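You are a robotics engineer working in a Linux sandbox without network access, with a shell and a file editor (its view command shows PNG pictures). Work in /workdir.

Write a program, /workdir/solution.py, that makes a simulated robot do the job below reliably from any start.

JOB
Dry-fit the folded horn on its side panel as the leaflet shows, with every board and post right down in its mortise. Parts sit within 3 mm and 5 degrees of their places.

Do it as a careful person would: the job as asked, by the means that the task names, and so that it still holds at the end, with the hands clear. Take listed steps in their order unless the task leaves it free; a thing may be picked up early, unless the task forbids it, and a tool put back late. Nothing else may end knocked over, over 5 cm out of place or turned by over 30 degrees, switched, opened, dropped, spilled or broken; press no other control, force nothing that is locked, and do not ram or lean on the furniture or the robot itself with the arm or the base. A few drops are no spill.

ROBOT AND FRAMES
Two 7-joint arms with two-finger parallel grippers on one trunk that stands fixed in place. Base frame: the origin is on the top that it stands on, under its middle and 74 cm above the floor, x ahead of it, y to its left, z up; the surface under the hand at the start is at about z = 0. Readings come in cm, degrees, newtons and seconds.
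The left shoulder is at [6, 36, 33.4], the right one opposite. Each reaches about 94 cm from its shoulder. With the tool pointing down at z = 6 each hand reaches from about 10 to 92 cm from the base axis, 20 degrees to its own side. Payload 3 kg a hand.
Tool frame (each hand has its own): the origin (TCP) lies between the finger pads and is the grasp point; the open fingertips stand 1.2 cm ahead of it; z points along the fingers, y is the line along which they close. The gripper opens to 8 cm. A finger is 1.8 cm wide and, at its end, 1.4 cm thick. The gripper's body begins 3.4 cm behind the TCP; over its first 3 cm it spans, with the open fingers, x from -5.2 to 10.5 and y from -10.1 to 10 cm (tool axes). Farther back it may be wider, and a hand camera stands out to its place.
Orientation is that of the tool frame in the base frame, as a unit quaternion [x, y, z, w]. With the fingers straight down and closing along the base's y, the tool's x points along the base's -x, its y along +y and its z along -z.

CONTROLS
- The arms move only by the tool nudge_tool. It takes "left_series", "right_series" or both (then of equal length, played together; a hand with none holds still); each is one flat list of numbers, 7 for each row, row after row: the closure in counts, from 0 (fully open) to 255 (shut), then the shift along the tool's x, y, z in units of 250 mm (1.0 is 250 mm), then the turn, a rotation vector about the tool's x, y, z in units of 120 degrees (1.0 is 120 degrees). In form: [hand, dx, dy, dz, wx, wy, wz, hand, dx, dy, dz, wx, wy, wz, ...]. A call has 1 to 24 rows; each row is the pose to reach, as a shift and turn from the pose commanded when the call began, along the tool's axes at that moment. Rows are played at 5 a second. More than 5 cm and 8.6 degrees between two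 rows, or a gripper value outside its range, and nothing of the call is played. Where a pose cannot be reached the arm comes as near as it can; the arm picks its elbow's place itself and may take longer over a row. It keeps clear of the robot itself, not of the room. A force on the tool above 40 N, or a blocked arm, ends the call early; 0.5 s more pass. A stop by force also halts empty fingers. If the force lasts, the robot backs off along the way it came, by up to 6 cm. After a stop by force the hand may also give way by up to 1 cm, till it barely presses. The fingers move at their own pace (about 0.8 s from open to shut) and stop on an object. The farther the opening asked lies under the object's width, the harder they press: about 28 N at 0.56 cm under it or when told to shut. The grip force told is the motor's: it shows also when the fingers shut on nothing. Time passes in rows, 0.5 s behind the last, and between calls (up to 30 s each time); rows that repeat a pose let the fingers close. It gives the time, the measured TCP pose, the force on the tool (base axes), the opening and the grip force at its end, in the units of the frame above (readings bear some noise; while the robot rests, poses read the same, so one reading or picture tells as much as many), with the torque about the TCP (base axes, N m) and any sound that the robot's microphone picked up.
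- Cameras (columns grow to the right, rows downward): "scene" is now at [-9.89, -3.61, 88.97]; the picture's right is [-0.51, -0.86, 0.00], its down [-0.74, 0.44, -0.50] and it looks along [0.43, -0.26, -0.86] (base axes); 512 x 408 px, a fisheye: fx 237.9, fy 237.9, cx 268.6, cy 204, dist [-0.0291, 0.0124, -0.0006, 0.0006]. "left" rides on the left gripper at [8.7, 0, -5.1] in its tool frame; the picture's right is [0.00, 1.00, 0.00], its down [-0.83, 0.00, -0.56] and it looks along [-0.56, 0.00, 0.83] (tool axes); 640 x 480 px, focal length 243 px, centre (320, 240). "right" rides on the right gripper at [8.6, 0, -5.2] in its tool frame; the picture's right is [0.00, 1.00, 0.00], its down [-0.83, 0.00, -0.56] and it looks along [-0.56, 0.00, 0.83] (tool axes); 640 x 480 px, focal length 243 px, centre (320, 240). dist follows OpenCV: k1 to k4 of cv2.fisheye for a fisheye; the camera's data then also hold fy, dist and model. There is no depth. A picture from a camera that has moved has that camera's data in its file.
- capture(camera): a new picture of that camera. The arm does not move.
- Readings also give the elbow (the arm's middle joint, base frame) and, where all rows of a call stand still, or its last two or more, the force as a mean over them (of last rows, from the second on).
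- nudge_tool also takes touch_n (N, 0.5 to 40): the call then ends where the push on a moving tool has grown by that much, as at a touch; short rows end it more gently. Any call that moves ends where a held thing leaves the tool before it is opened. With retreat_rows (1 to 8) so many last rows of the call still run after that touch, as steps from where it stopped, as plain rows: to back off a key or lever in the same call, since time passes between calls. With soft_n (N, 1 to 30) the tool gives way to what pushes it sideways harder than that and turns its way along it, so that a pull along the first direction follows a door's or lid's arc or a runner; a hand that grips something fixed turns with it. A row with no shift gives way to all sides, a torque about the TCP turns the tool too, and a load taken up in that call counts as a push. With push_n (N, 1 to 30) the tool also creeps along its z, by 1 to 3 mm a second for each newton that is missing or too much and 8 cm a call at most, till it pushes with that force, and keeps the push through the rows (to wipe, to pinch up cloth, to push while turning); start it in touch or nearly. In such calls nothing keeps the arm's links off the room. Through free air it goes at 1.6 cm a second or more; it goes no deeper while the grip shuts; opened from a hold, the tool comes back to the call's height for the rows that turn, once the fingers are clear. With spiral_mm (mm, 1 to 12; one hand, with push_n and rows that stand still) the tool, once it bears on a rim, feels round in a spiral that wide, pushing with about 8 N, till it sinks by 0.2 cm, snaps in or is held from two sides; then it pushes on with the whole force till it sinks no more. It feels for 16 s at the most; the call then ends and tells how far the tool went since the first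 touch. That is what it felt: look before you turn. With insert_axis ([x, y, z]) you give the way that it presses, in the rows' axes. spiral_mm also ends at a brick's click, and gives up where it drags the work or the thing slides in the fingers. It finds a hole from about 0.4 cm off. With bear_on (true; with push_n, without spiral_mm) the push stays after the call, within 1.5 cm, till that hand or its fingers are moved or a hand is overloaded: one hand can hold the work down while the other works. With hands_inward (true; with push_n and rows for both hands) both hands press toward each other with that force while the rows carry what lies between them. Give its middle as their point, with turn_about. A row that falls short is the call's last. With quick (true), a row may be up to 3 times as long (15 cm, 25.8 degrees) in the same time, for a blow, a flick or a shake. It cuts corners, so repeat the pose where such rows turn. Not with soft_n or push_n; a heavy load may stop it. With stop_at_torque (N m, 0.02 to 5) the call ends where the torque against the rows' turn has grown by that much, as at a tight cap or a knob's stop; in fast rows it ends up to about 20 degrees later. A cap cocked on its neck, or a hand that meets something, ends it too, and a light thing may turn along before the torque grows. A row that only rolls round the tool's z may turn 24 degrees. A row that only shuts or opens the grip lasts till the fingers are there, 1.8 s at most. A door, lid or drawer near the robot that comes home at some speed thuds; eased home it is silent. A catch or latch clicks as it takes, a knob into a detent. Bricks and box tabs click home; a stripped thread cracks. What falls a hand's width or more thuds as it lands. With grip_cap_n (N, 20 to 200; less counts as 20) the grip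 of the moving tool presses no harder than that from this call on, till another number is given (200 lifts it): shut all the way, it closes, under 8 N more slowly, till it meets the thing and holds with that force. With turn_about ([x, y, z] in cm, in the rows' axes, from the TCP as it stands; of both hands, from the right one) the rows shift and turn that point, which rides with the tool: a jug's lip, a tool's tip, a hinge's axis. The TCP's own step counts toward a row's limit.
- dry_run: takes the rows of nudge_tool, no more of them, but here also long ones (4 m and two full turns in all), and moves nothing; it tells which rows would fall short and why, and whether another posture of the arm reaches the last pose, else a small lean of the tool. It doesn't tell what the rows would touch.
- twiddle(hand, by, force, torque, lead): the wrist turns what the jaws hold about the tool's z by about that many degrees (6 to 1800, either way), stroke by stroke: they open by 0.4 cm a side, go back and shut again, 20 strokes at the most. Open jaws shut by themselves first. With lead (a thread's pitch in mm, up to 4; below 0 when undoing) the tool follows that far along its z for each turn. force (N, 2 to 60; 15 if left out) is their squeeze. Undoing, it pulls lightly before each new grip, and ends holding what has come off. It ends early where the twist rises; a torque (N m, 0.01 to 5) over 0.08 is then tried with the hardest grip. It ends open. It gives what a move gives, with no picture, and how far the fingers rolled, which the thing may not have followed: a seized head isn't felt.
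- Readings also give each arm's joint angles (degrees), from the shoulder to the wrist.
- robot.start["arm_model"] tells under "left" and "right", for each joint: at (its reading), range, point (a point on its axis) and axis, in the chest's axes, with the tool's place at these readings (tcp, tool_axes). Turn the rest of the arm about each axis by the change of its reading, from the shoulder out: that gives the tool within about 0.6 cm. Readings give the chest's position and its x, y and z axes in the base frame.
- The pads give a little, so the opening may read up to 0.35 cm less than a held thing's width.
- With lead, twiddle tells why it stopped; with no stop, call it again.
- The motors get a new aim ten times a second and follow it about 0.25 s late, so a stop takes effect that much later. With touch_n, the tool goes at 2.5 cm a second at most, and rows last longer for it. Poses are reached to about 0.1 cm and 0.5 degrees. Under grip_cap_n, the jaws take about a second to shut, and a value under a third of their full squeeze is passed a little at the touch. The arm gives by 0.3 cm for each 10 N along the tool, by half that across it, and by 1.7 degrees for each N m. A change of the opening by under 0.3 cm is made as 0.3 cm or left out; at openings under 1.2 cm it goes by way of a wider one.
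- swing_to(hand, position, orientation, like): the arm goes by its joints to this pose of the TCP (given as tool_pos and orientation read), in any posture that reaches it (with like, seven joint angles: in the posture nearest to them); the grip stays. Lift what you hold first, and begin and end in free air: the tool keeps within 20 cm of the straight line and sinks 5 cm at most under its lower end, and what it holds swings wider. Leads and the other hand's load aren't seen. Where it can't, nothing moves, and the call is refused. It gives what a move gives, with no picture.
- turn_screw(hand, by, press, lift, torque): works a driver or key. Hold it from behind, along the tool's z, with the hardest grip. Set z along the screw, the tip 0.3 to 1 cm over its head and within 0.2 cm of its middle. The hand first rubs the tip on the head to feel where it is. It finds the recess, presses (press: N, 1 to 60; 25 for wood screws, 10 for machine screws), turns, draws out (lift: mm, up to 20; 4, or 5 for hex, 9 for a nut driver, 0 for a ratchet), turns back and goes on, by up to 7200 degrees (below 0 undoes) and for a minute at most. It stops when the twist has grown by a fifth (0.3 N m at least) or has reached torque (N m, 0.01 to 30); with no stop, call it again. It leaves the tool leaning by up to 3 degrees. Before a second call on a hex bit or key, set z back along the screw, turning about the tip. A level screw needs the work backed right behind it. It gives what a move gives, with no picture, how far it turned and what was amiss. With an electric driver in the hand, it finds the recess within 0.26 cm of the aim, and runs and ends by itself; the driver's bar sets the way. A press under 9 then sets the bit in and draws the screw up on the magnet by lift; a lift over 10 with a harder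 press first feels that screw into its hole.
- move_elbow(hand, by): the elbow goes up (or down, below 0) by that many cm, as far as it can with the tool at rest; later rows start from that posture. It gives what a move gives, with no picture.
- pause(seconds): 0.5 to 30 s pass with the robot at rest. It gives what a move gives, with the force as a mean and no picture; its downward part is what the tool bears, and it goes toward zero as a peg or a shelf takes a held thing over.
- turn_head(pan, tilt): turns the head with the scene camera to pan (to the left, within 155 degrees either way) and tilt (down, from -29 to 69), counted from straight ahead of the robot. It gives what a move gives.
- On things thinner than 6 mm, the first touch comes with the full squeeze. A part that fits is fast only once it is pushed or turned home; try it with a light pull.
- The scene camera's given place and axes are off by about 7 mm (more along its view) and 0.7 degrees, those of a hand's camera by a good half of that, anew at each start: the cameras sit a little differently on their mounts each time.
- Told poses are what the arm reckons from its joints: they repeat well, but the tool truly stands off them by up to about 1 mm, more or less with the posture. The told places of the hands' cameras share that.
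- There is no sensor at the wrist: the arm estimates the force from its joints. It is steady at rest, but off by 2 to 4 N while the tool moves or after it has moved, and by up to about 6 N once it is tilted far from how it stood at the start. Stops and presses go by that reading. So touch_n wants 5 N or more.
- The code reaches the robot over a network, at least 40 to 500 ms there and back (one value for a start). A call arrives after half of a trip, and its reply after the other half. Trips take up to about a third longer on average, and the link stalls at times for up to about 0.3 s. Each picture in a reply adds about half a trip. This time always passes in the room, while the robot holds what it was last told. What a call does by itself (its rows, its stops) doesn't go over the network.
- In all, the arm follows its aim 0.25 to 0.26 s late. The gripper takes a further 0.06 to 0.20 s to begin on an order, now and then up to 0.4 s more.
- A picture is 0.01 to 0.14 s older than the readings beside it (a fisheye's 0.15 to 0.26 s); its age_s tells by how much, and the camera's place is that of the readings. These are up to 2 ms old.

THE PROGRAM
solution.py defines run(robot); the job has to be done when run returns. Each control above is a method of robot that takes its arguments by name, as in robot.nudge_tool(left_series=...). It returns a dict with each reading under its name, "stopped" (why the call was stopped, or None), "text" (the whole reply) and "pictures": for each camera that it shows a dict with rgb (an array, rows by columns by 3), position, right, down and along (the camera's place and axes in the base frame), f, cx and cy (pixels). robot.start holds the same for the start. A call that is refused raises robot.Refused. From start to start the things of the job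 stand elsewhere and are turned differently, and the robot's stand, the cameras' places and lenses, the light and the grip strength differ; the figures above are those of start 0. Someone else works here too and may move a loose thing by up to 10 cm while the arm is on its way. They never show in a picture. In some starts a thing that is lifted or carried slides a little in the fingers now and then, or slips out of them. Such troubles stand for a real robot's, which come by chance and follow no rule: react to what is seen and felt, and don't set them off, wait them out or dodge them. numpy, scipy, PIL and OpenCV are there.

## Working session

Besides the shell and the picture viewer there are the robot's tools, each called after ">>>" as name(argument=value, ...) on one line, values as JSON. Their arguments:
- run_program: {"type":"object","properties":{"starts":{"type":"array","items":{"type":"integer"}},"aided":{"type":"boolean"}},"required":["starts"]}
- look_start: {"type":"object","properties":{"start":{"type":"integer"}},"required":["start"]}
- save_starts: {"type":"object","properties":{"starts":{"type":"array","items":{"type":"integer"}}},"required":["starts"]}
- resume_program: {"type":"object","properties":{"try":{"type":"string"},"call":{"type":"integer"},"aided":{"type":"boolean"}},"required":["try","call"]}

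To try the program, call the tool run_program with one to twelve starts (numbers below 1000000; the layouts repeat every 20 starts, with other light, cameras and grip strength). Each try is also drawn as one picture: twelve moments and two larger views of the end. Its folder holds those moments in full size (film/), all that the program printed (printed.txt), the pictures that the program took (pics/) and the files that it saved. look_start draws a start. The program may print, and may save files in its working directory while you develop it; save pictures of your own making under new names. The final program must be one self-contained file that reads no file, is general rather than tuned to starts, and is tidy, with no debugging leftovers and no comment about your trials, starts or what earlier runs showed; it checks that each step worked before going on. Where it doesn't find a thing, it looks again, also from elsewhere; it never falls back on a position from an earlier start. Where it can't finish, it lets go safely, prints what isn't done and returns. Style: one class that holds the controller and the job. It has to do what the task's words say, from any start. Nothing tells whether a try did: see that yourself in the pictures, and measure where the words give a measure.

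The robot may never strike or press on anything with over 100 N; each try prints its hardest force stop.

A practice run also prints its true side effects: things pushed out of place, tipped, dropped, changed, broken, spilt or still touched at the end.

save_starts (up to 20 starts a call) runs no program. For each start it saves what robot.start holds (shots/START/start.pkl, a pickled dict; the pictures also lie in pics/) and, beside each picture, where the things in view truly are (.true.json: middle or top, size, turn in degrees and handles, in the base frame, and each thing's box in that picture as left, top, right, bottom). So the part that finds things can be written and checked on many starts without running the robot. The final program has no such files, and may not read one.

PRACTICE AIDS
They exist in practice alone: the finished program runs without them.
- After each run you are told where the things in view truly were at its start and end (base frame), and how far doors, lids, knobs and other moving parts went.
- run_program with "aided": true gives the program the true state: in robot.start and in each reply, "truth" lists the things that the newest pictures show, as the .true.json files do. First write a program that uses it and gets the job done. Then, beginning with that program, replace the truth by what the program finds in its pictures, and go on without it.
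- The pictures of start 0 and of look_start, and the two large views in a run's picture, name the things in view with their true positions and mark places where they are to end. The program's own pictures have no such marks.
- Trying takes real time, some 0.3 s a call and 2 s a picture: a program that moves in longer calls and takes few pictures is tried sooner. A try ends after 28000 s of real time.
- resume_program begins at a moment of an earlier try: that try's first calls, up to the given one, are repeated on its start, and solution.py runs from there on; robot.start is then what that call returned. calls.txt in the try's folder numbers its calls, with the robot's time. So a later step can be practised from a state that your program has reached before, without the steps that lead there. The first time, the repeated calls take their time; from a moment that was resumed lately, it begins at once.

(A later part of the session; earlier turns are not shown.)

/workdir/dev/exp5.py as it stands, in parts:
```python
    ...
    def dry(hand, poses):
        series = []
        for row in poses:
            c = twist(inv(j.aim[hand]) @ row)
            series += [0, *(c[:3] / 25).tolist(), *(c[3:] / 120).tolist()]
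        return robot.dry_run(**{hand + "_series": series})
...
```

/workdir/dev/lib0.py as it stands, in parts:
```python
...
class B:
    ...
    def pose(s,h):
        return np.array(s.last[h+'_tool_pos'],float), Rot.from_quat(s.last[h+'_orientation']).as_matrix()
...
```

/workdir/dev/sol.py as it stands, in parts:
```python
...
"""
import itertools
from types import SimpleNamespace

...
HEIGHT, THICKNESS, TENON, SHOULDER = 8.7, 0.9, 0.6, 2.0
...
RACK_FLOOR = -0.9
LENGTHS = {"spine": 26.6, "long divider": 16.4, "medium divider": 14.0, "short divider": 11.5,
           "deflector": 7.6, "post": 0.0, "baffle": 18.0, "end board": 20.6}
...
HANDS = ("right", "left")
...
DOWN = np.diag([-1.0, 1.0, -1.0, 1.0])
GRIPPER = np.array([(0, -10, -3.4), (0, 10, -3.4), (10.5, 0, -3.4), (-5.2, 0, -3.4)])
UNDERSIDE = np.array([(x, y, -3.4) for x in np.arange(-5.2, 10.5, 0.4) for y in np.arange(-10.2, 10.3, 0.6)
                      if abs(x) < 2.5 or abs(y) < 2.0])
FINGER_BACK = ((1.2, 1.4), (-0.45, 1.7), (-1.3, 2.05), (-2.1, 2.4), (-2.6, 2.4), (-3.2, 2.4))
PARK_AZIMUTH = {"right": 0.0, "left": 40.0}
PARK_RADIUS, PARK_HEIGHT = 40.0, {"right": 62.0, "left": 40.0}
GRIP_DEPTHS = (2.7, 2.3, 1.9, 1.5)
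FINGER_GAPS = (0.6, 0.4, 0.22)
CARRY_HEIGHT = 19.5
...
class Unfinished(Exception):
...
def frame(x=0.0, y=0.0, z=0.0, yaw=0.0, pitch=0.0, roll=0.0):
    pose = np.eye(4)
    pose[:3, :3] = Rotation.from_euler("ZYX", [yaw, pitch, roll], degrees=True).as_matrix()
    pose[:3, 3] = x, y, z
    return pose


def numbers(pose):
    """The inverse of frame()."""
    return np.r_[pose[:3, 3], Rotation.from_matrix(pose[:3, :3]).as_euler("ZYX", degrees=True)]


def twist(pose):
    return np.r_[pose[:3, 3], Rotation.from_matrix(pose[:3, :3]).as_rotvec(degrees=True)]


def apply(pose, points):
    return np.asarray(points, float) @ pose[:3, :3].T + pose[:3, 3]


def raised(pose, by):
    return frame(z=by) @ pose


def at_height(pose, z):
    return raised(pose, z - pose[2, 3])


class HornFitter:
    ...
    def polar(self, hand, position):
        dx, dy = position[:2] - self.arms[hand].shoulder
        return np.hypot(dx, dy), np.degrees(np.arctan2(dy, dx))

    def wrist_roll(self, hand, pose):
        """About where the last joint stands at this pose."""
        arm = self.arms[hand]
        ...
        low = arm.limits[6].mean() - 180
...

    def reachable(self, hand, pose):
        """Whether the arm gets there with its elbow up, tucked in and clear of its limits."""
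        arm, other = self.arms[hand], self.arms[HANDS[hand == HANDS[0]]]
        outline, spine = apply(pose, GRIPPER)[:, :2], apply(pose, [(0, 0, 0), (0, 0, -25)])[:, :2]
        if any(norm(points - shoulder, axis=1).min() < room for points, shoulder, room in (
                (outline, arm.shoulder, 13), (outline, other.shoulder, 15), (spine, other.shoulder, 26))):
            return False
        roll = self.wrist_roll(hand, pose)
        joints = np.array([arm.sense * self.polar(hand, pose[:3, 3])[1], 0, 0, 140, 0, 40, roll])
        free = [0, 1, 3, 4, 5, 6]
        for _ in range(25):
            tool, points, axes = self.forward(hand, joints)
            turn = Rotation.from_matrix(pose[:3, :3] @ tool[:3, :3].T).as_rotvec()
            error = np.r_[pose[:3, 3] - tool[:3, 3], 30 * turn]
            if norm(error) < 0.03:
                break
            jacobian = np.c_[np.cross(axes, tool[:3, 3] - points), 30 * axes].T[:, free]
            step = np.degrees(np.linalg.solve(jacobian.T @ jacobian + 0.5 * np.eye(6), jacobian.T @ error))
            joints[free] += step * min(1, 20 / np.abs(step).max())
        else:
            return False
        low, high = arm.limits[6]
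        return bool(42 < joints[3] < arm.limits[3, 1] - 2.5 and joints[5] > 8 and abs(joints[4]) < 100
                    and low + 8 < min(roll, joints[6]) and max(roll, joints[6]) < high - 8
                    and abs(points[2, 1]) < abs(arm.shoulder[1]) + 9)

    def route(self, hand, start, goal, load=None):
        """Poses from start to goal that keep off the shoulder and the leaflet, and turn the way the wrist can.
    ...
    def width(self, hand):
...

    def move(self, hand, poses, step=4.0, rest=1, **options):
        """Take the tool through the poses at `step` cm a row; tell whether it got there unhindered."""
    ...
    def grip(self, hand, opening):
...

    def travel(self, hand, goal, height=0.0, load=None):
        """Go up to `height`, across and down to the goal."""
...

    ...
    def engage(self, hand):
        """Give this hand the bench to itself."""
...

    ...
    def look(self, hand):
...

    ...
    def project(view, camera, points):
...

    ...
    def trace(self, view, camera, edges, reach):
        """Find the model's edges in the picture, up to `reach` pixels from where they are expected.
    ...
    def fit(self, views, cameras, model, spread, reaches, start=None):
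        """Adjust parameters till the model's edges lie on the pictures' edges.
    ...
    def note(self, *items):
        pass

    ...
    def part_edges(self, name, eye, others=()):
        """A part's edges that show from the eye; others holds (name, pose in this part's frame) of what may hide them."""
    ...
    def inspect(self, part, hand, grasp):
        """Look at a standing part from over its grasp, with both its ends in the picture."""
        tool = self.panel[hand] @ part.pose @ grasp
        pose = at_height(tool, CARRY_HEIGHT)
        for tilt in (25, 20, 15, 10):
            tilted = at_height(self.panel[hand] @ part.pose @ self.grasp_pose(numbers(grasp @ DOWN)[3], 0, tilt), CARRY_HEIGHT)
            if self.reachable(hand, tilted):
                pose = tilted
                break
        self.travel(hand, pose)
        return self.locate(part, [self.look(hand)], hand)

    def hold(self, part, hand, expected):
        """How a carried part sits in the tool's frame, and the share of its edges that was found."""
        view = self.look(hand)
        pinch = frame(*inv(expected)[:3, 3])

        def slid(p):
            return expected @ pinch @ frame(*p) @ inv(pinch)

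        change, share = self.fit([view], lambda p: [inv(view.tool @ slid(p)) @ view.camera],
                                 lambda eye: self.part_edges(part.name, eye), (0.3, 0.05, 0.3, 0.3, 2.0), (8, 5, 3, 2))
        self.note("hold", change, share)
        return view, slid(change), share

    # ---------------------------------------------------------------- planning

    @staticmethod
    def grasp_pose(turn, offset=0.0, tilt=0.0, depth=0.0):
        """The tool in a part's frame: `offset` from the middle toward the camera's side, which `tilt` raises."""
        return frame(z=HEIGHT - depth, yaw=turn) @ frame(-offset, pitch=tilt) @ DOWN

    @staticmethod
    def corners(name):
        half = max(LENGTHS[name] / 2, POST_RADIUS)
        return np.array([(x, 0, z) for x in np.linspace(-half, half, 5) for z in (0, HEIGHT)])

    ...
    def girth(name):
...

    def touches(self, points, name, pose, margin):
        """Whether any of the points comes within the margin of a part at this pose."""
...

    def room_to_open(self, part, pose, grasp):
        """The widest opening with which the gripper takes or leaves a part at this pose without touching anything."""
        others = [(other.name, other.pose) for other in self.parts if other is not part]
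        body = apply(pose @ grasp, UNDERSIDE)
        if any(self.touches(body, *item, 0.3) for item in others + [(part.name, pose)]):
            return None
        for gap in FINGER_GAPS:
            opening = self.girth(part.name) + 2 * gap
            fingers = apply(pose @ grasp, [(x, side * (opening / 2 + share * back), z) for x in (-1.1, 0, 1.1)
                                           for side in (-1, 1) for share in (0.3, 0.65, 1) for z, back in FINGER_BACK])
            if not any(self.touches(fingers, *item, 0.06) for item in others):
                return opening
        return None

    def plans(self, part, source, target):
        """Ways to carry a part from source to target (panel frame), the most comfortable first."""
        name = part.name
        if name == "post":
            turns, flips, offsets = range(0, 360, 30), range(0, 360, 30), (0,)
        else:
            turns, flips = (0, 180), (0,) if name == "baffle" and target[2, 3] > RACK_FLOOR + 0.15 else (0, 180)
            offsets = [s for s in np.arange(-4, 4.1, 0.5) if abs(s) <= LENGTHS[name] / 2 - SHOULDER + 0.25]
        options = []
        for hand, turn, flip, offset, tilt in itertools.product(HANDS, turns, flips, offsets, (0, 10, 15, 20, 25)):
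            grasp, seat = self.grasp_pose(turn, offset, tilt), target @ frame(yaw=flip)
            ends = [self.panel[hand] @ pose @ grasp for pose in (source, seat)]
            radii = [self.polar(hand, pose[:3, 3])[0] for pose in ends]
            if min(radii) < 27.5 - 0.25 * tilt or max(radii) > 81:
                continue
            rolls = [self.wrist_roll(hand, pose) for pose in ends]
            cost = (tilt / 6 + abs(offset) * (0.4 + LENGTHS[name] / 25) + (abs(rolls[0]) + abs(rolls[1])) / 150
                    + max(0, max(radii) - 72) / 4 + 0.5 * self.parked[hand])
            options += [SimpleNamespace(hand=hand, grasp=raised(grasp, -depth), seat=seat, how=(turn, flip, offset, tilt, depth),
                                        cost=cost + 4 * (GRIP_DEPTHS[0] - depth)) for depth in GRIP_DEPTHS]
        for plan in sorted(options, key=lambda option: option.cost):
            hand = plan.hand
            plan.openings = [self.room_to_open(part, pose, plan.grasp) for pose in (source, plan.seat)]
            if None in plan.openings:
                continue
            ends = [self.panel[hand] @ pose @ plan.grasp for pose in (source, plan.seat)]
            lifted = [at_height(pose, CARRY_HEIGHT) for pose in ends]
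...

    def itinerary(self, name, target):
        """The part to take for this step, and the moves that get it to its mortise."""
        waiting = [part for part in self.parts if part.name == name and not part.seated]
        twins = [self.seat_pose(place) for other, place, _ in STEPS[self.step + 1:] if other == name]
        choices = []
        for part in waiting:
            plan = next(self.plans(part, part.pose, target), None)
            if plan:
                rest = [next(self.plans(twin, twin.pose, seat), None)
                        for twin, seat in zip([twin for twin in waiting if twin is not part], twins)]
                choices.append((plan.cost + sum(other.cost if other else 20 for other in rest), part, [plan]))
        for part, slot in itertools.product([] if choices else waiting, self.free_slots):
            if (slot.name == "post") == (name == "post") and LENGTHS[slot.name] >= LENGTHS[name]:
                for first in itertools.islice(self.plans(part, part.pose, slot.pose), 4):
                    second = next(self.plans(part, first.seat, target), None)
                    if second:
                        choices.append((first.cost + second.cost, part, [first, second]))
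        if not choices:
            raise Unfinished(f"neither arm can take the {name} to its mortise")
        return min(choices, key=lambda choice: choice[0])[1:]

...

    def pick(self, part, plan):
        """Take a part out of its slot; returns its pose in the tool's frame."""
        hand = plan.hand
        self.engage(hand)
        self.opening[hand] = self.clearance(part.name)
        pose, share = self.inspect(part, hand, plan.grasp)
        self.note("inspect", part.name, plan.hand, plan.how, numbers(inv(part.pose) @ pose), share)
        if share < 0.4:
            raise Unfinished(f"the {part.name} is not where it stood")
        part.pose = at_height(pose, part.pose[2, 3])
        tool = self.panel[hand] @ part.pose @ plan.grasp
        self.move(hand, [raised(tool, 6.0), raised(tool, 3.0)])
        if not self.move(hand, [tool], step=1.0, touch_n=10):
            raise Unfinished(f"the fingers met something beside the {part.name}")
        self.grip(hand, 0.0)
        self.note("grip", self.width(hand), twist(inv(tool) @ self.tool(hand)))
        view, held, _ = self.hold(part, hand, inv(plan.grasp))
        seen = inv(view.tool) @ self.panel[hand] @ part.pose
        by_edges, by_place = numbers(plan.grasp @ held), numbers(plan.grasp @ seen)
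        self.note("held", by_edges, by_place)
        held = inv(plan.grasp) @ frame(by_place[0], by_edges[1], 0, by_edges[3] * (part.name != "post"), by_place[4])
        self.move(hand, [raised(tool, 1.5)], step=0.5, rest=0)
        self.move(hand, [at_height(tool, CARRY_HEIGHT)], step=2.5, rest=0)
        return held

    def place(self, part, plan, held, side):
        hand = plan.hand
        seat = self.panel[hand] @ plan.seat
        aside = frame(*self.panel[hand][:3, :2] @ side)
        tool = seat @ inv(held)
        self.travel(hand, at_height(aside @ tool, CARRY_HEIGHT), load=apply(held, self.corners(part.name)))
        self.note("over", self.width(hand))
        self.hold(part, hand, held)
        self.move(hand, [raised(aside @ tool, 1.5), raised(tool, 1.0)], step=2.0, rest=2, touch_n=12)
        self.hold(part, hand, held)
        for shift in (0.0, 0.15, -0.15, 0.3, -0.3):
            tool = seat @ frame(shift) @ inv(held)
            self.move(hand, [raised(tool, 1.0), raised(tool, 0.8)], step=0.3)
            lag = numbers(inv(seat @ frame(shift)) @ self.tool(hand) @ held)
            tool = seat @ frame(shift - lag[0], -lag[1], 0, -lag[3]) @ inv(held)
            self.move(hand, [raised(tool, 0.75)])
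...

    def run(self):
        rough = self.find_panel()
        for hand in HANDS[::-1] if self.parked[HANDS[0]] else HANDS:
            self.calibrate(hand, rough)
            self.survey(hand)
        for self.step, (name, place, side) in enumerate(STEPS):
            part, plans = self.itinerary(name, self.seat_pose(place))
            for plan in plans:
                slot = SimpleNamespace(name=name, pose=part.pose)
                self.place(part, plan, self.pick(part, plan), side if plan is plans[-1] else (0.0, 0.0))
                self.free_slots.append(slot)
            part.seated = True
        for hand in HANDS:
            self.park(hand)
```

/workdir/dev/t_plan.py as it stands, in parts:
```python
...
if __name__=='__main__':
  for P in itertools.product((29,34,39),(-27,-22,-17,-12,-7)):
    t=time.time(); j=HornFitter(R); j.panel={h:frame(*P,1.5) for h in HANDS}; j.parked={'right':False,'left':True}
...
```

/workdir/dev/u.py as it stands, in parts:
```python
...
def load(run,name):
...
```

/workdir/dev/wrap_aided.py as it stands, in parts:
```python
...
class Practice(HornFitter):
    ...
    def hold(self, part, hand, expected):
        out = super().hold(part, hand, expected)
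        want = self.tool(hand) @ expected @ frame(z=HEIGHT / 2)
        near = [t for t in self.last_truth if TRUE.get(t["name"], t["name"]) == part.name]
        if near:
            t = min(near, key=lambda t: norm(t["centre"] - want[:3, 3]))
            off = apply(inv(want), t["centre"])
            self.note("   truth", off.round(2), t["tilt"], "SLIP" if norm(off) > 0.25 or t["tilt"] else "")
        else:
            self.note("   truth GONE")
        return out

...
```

```bash
cd /workdir; python3 - <<'EOF'
import pickle,re
d=pickle.load(open('runs/009_start15/dry.pkl','rb'))
ys=[None,None]+list(range(-12,-57,-3))
for k,t in d.items():
    m=re.search(r'row ([\d, ]+) \(row \d+: ([^;]*); short by ([^;)]*)',t)
    print(k, ([ys[int(i)] for i in m.group(1).split(',')],m.group(2)[14:],m.group(3)[:6]) if m else t[:60])
EOF
```

```text
('A', 7.5, 0, 19) ([-27, -30, -33, -36, -39, -42, -45, -48, -51, -54], "meet the robot's body", '2.4 cm')
('A', 7.5, 0, 23) ([-27, -30, -33, -36, -39, -42, -45, -48, -51, -54], "meet the robot's body", '0.8 cm')
('A', 7.5, 0, 27) ([-33, -36, -39, -42, -45, -48, -51, -54], "meet the robot's body", '0.5 cm')
('A', 7.5, 0, 31) ([-42, -45, -48, -51, -54], 'etched', '1.4 cm')
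('A', 7.5, 0, 35) ([-42, -45, -48, -51, -54], 'etched', '2.9 cm')
('A', 7.5, -90, 19) ([-27, -30, -33, -36, -39, -42, -45, -48, -51, -54], "meet the robot's body", '2.6 cm')
('A', 7.5, -90, 23) ([-27, -30, -33, -36, -39, -42, -45, -48, -51, -54], "meet the robot's body", '0.4 cm')
('A', 7.5, -90, 27) ([-45, -48, -51, -54], 'etched', '3.3 cm')
('A', 7.5, -90, 31) ([-42, -45, -48, -51, -54], 'etched', '1.4 cm')
('A', 7.5, -90, 35) ([-42, -45, -48, -51, -54], 'etched', '2.8 cm')
('A', 19.5, 0, 19) ([-30, -33, -36, -39, -42, -45, -48, -51, -54], 'meet the other arm', '1.9 cm')
('A', 19.5, 0, 23) ([-33, -39, -42, -45, -48, -51, -54], 'meet the other arm', '1.0 cm')
('A', 19.5, 0, 27) ([-42, -45, -48, -51, -54], 'etched', '0.4 cm')
('A', 19.5, 0, 31) ([-42, -45, -48, -51, -54], 'etched', '1.6 cm')
('A', 19.5, 0, 35) ([-42, -45, -48, -51, -54], 'etched', '3.0 cm')
('A', 19.5, -90, 19) ([-24, -27, -30, -33, -36, -39, -42, -45, -48, -51, -54], 'meet the other arm', '1.3 cm')
('A', 19.5, -90, 23) ([-33, -39, -42, -45, -48, -51, -54], 'meet the other arm', '2.0 cm')
('A', 19.5, -90, 27) ([-42, -45, -48, -51, -54], 'etched', '0.4 cm')
('A', 19.5, -90, 31) ([-42, -45, -48, -51, -54], 'etched', '1.6 cm')
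('A', 19.5, -90, 35) ([-42, -45, -48, -51, -54], 'etched', '3.0 cm')
('B', 7.5, 0, 19) ([-27, -30, -33, -36, -39, -42, -45, -48, -51, -54], "meet the robot's body", '2.4 cm')
('B', 7.5, 0, 23) ([-27, -30, -33, -36, -39, -42, -45, -48, -51, -54], "meet the robot's body", '0.8 cm')
('B', 7.5, 0, 27) ([-33, -36, -39, -42, -45, -48, -51, -54], "meet the robot's body", '0.5 cm')
('B', 7.5, 0, 31) ([-42, -45, -48, -51, -54], 'etched', '1.4 cm')
('B', 7.5, 0, 35) ([-42, -45, -48, -51, -54], 'etched', '2.9 cm')
('B', 7.5, -90, 19) ([-27, -30, -33, -36, -39, -42, -45, -48, -51, -54], "meet the robot's body", '2.6 cm')
('B', 7.5, -90, 23) ([-27, -30, -33, -36, -39, -42, -45, -48, -51, -54], "meet the robot's body", '0.4 cm')
('B', 7.5, -90, 27) ([-45, -48, -51, -54], 'etched', '3.2 cm')
('B', 7.5, -90, 31) ([-42, -45, -48, -51, -54], 'etched', '1.4 cm')
('B', 7.5, -90, 35) ([-42, -45, -48, -51, -54], 'etched', '2.8 cm')
('B', 19.5, 0, 19) ([-30, -33, -36, -39, -42, -45, -48, -51, -54], 'meet the other arm', '1.0 cm')
('B', 19.5, 0, 23) ([-36, -42, -45, -48, -51, -54], 'meet the other arm', '2.0 cm')
('B', 19.5, 0, 27) ([-42, -45, -48, -51, -54], 'etched', '0.3 cm')
('B', 19.5, 0, 31) ([-42, -45, -48, -51, -54], 'etched', '1.6 cm')
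('B', 19.5, 0, 35) ([-42, -45, -48, -51, -54], 'etched', '3.0 cm')
('B', 19.5, -90, 19) ([-24, -27, -30, -33, -36, -39, -42, -45, -48, -51, -54], 'meet the other arm', '1.3 cm')
('B', 19.5, -90, 23) ([-36, -39, -42, -45, -48, -51, -54], 'meet the other arm', '2.9 cm')
('B', 19.5, -90, 27) ([-42, -45, -48, -51, -54], 'etched', '0.4 cm')
('B', 19.5, -90, 31) ([-42, -45, -48, -51, -54], 'etched', '1.6 cm')
('B', 19.5, -90, 35) ([-42, -45, -48, -51, -54], 'etched', '3.0 cm')
```

```bash
cd /workdir; python3 - <<'EOF'
s=open('dev/sol.py').read()
s=s.replace('''        outline, spine = apply(pose, GRIPPER)[:, :2], apply(pose, [(0, 0, 0), (0, 0, -25)])[:, :2]
        if any(norm(points - shoulder, axis=1).min() < room for points, shoulder, room in (
                (outline, arm.shoulder, 13), (outline, other.shoulder, 15), (spine, other.shoulder, 26))):
''','''        outline, wrist = apply(pose, GRIPPER)[:, :2], apply(pose, [(0, 0, -12), (0, 0, -25)])[:, :2]
        if any(norm(points - shoulder, axis=1).min() < room for points, shoulder, room in (
                (outline, arm.shoulder, 13), (outline, other.shoulder, 13), (wrist, other.shoulder, 21.5))):
''')
s=s.replace('import itertools\n','import functools\nimport itertools\n')
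a=s.index('    def room_to_open'); b=s.index('    def itinerary')
s=s[:a]+'''    def room_to_open(self, part, pose, grasp):
        """The widest opening with which the gripper takes or leaves a part at this pose without touching anything."""
        others = [(other.name, other.pose) for other in self.parts
                  if other is not part and norm(other.pose[:2, 3] - pose[:2, 3]) < 25]
        body = apply(pose @ grasp, UNDERSIDE)
        body = body[body[:, 2] < pose[2, 3] + HEIGHT + 0.7]
        if len(body) and any(self.touches(body, *item, 0.3) for item in [(part.name, pose)] + others):
            return None
        for gap in FINGER_GAPS:
            opening = self.girth(part.name) + 2 * gap
            fingers = apply(pose @ grasp, FINGERS + np.sign(FINGERS) * (0, opening / 2, 0))
            if not any(self.touches(fingers, *item, 0.06) for item in others):
                return opening
        return None

    def plans(self, part, source, target):
        """Ways to carry a part from source to target (panel frame), the most comfortable first."""
        name, ends = part.name, (source, target)
        if name == "post":
            turns, flips, offsets = range(0, 360, 30), range(0, 360, 30), (0,)
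        else:
            turns, flips = (0, 180), (0,) if name == "baffle" and target[2, 3] > RACK_FLOOR + 0.15 else (0, 180)
            offsets = [s for s in np.arange(-4, 4.1, 0.5) if abs(s) <= LENGTHS[name] / 2 - SHOULDER + 0.25]

        @functools.cache
        def strain(hand, end, turn, offset, tilt):
            tool = self.panel[hand] @ ends[end] @ self.grasp_pose(turn, offset, tilt)
            radius = self.polar(hand, tool[:3, 3])[0]
            if not 27.5 - 0.25 * tilt < radius < 81:
                return np.inf
            return abs(self.wrist_roll(hand, tool)) / 150 + max(0, radius - 72) / 4

        @functools.cache
        def within_reach(hand, end, *how):
            tool = self.panel[hand] @ ends[end] @ self.grasp_pose(*how, 2.2)
            return self.reachable(hand, tool) and self.reachable(hand, at_height(tool, CARRY_HEIGHT))

        @functools.cache
        def opening(end, *how):
            return self.room_to_open(part, ends[end], self.grasp_pose(*how))

        options = []
        for hand, turn, flip, offset, tilt in itertools.product(HANDS, turns, flips, offsets, (0, 10, 15, 20, 25)):
            ways = (0, turn, offset, tilt), (1, (turn + flip) % 360, offset, tilt)
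            cost = (sum(strain(hand, *way) for way in ways) + tilt / 6 + abs(offset) * (0.4 + LENGTHS[name] / 25)
                    + 0.5 * self.parked[hand])
            if cost < np.inf:
                options += [(cost + 4 * (GRIP_DEPTHS[0] - depth), hand, flip, depth, ways) for depth in GRIP_DEPTHS]
        for cost, hand, flip, depth, ways in sorted(options):
            if not all(within_reach(hand, *way) and opening(*way, depth) for way in ways):
                continue
            grasp, seat = self.grasp_pose(*ways[0][1:], depth), target @ frame(yaw=flip)
            load = apply(inv(grasp), self.corners(name))
            path = self.route(hand, *(at_height(self.panel[hand] @ pose @ grasp, CARRY_HEIGHT) for pose in (source, seat)), load)
            swept = np.vstack([apply(pose, load)[:, :2] for pose in path])
            if (all(norm(swept - arm.shoulder, axis=1).min() > 12 for arm in self.arms.values())
                    and all(self.reachable(hand, pose) for pose in path[::4])):
                yield SimpleNamespace(hand=hand, grasp=grasp, seat=seat, cost=cost, openings=[opening(*way, depth) for way in ways],
                                      how=(ways[0][1], flip, *ways[0][2:], depth))

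'''+s[b:]
s=s.replace('''FINGER_BACK = ((1.2, 1.4), (-0.45, 1.7), (-1.3, 2.05), (-2.1, 2.4), (-2.6, 2.4), (-3.2, 2.4))
''','''FINGERS = np.array([(x, share * back, z) for x in (-1.1, 0, 1.1) for share in (-1, -0.65, -0.3, 0.3, 0.65, 1)
                    for z, back in ((1.2, 1.4), (-0.45, 1.7), (-1.3, 2.05), (-2.1, 2.4), (-2.6, 2.4))])
''')
open('dev/sol.py','w').write(s)
t=open('dev/t_plan.py').read()
t=t.replace("for P in itertools.product((29,34,39),(-27,-22,-17,-12,-7)):","for P in [(29,-22),(29,-17),(29,-7),(34,-27),(34,-22),(34,-17),(34,-12),(39,-27),(39,-22),(39,-17),(39,-12),(39,-7)][:int(sys.argv[1])]:")
open('dev/t_plan.py','w').write(t)
EOF
cd dev; time timeout 400 python3 t_plan.py 12
```

```text
(29, -22) spi:R0,0 lon:L0,0 med:R0,0s-0.5t15d1.9 sho:R0,0s-2.5t25d1.5 def:L0,180 pos:R0,90t10 pos:L300,30t25d2.3 baf:R180,180t10d1.9+L180,0s-0.5 end:R0,0s-3 end:L0,180 2
(29, -17) spi:R0,0 lon:L0,0 med:R0,0s-4t10d2.3 sho:L180,0s3.5 def:L0,180s-1 pos:R0,90t10 pos:L300,30t15d2.3 baf:R180,180s-2.5t10d2.3+L180,0s-2.5 end:R0,0s-1t10d1.9 end:L0,0s-1 3
(29, -7) spi:R0,0 lon:R0,0 med:L180,180 sho:L180,180s3 def:R0,0 pos:R60,0 pos:L300,0 baf:L180,0s-1 end:R0,0 end:L180,180s-0.5 1
(34, -27) spi:R0,0 lon:R0,0s-0.5 med:R0,0 sho:R0,0s-0.5t15d2.3 def:R0,0 pos:R330,90 pos:L300,0 baf:R180,180+L180,0 end:L0,0 end:R0,0t10d1.9 3
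(34, -22) spi:R0,0 lon:R0,0 med:R0,0s-1.5 sho:R0,0s-1.5t15d2.3 def:R0,0 pos:R0,60 pos:L300,0 baf:R180,180+L180,0 end:R0,0 end:L0,0 3
(34, -17) spi:R0,0 lon:R0,0 med:R0,180s-3 sho:L180,180 def:L0,180 pos:R0,60 pos:L330,330 baf:R180,180s-2+L180,0 end:R0,0s-0.5 end:L0,0 3
(34, -12) spi:R0,0 lon:R0,0 med:L0,0 sho:L180,180 def:L0,180 pos:R0,60 pos:L330,330 baf:R180,180s-3.5+L180,0s-0.5 end:R0,180s-2.5 end:L0,0 3
(39, -27) spi:R0,0 lon:R0,0 med:R0,0 sho:R0,0s-1 def:R0,0 pos:R330,90 pos:L300,0 baf:R180,180+L180,0 end:L0,0 end:R0,0 3
(39, -22) spi:R0,0 lon:R0,0 med:R0,0 sho:R0,0s-3 def:R0,0 pos:R0,60 pos:L330,330 baf:R180,180+L180,0 end:L0,0 end:R0,0 2
(39, -17) spi:R0,0 lon:R0,0 med:R0,0 sho:R0,0t10d2.3 def:R0,0 pos:R0,60 pos:L330,330 baf:R180,180+L180,0 end:L0,0 end:R0,0 3
(39, -12) spi:R0,0 lon:R0,0 med:R0,0 sho:L0,0 def:L0,180 pos:L330,330 pos:R0,30 baf:R0,0 end:R0,0 end:R0,0 1
(39, -7) spi:R0,0 lon:R0,0 med:R0,0 sho:L0,0 def:L0,180 pos:R0,60 pos:R60,330 baf:R0,0 end:R0,0 end:R0,0 1
real	0m28.942s
user	0m27.846s
sys	0m0.070s
```

```bash
cd /workdir; python3 - <<'EOF'
s=open('dev/sol.py').read()
a=s.index('    def hold(self'); b=s.index('    # ---------------------------------------------------------------- planning')
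s=s[:a]+'''    def hold(self, part, hand, expected):
        """How a carried part sits in the tool's frame, and the share of its edges that was found."""
        view = self.look(hand)
        pinch = frame(*inv(expected)[:3, 3])

        def slid(p):
            return expected @ pinch @ frame(*p) @ inv(pinch)

        def cameras(p):
            return [inv(view.tool @ slid(p)) @ view.camera]

        def match(drop):
            camera = cameras((0, 0, drop))[0]
            edges = self.part_edges(part.name, camera[:3, 3])
            points, pixels, _, found = self.trace(view, camera, edges[edges[:, 2] > HEIGHT - TENON - 0.1], 4)
            return found.sum() / max(len(points), 10) - 0.1 * norm(pixels - self.project(view, camera, points), axis=1).mean()

        fits = [self.fit([view], cameras, lambda eye: self.part_edges(part.name, eye), (0.3, 0.05, 2.0, 0.3, 2.0), (5, 3, 2),
                         np.array([0, 0, drop, 0, 0])) for drop in [0.0] + sorted(np.arange(-3.6, 1.0, 0.2), key=match)[-2:]]
        change, share = max(fits, key=lambda fit: fit[1])
        self.note("hold", change, share)
        return view, slid(change), share

'''+s[b:]
a=s.index('    def pick(self'); b=s.index('    def run(self')
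s=s[:a]+'''    def pick(self, part, plan):
        """Take a part out of its slot; returns its pose in the tool's frame."""
        hand = plan.hand
        self.engage(hand)
        self.opening[hand] = self.girth(part.name) + 2 * FINGER_GAPS[0]
        pose, share = self.inspect(part, hand, plan.grasp)
        self.note("inspect", part.name, plan.hand, plan.how, numbers(inv(part.pose) @ pose), share)
        if share < 0.4:
            raise Unfinished(f"the {part.name} is not where it stood")
        part.pose = at_height(pose, part.pose[2, 3])
        tool = self.panel[hand] @ part.pose @ plan.grasp
        depth = HEIGHT - plan.grasp[2, 3]
        self.move(hand, [raised(tool, depth + 4.0), raised(tool, depth + 2.0)])
        clear = self.move(hand, [raised(tool, depth)], step=0.5, touch_n=10)
        self.grip(hand, plan.openings[0])
        if not (clear and self.move(hand, [tool], step=0.5, touch_n=12)):
            raise Unfinished(f"the fingers met something beside the {part.name}")
        self.grip(hand, 0.0)
        self.note("grip", self.width(hand), twist(inv(tool) @ self.tool(hand)), self.reading[hand + "_wrist_force"])
        view, held, _ = self.hold(part, hand, inv(plan.grasp))
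        seen = inv(view.tool) @ self.panel[hand] @ part.pose
        by_edges, by_place = numbers(plan.grasp @ held), numbers(plan.grasp @ seen)
        self.note("held", by_edges, by_place)
        self.bias = by_edges[2] - by_place[2]
        held = inv(plan.grasp) @ frame(by_place[0], by_edges[1], by_place[2], by_edges[3] * (part.name != "post"), by_place[4])
        self.move(hand, [raised(tool, 1.5)], step=0.5, rest=0)
        self.move(hand, [at_height(tool, CARRY_HEIGHT)], step=2.5, rest=0)
        return held

    def regard(self, part, hand, held):
        if self.width(hand) < 0.4:
            raise Unfinished(f"the {part.name} fell")
        _, now, share = self.hold(part, hand, held)
        change = numbers(inv(held) @ now)
        drop = apply(inv(held) @ now, inv(held)[:3, 3])[2] - inv(held)[2, 3] - self.bias
        return held @ frame(z=drop) if abs(drop) > 0.15 else held

    def place(self, part, plan, held, side):
        hand = plan.hand
        seat = self.panel[hand] @ plan.seat
        aside = frame(*self.panel[hand][:3, :2] @ side)
        self.travel(hand, at_height(aside @ seat @ inv(held), CARRY_HEIGHT), load=apply(held, self.corners(part.name)))
        for _ in range(3):
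            held = self.regard(part, hand, held)
            tool = seat @ inv(held)
            if self.move(hand, [raised(aside @ tool, 1.5), raised(tool, 1.0)], step=2.0, rest=2, touch_n=12):
                break
        held = self.regard(part, hand, held)
        for shift in self.shifts:
            tool = seat @ frame(shift) @ inv(held)
            self.move(hand, [raised(tool, 1.0), raised(tool, 0.8)], step=0.3)
            lag = numbers(inv(seat @ frame(shift)) @ self.tool(hand) @ held)
            tool = seat @ frame(shift - lag[0] * 0.7, -lag[1] * 0.7, 0, -lag[3] * 0.7) @ inv(held)
            self.move(hand, [raised(tool, 0.75)])
            before = np.r_[self.reading[hand + "_wrist_force"], self.reading[hand + "_moment"]]
            self.move(hand, [raised(tool, -0.4)], step=0.15, rest=3, touch_n=22)
            load = np.r_[self.reading[hand + "_wrist_force"], self.reading[hand + "_moment"]] - before
            held = self.regard(part, hand, held)
            lag = numbers(inv(seat) @ self.tool(hand) @ held)
            self.note("insert", shift, lag, load[:3] @ seat[:3, :3], load[3:] @ seat[:3, :3])
            if lag[2] < 0.17:
                break
            self.move(hand, [raised(tool, 1.0)], step=0.3)
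            held = self.regard(part, hand, held)
        self.move(hand, [self.tool(hand)])
        self.grip(hand, plan.openings[1])
        self.move(hand, [raised(tool, 4.5)], step=0.6, rest=0)
        part.pose = plan.seat
        pose, share = self.inspect(part, hand, plan.grasp)
        self.note("after", numbers(inv(part.pose) @ pose), share)

    shifts = (0.0, 0.15, -0.15, 0.3, -0.3)

'''+s[b:]
s=s.replace("self.grasp_pose(numbers(grasp @ DOWN)[3], 0, tilt), CARRY_HEIGHT)","self.grasp_pose(numbers(grasp @ DOWN)[3], 0, tilt), CARRY_HEIGHT)")
open('dev/sol.py','w').write(s)
w=open('dev/wrap_aided.py').read()
w=w.replace('''"SLIP" if norm(off) > 0.25 or t["tilt"] else "")''','''"SLIP" if norm(off) > 0.5 or t["tilt"] else "")''')
open('dev/wrap_aided.py','w').write(w)
EOF
cat dev/sol.py dev/wrap_aided.py > solution.py; python3 -c "import solution"
```

```text
(no output)
```

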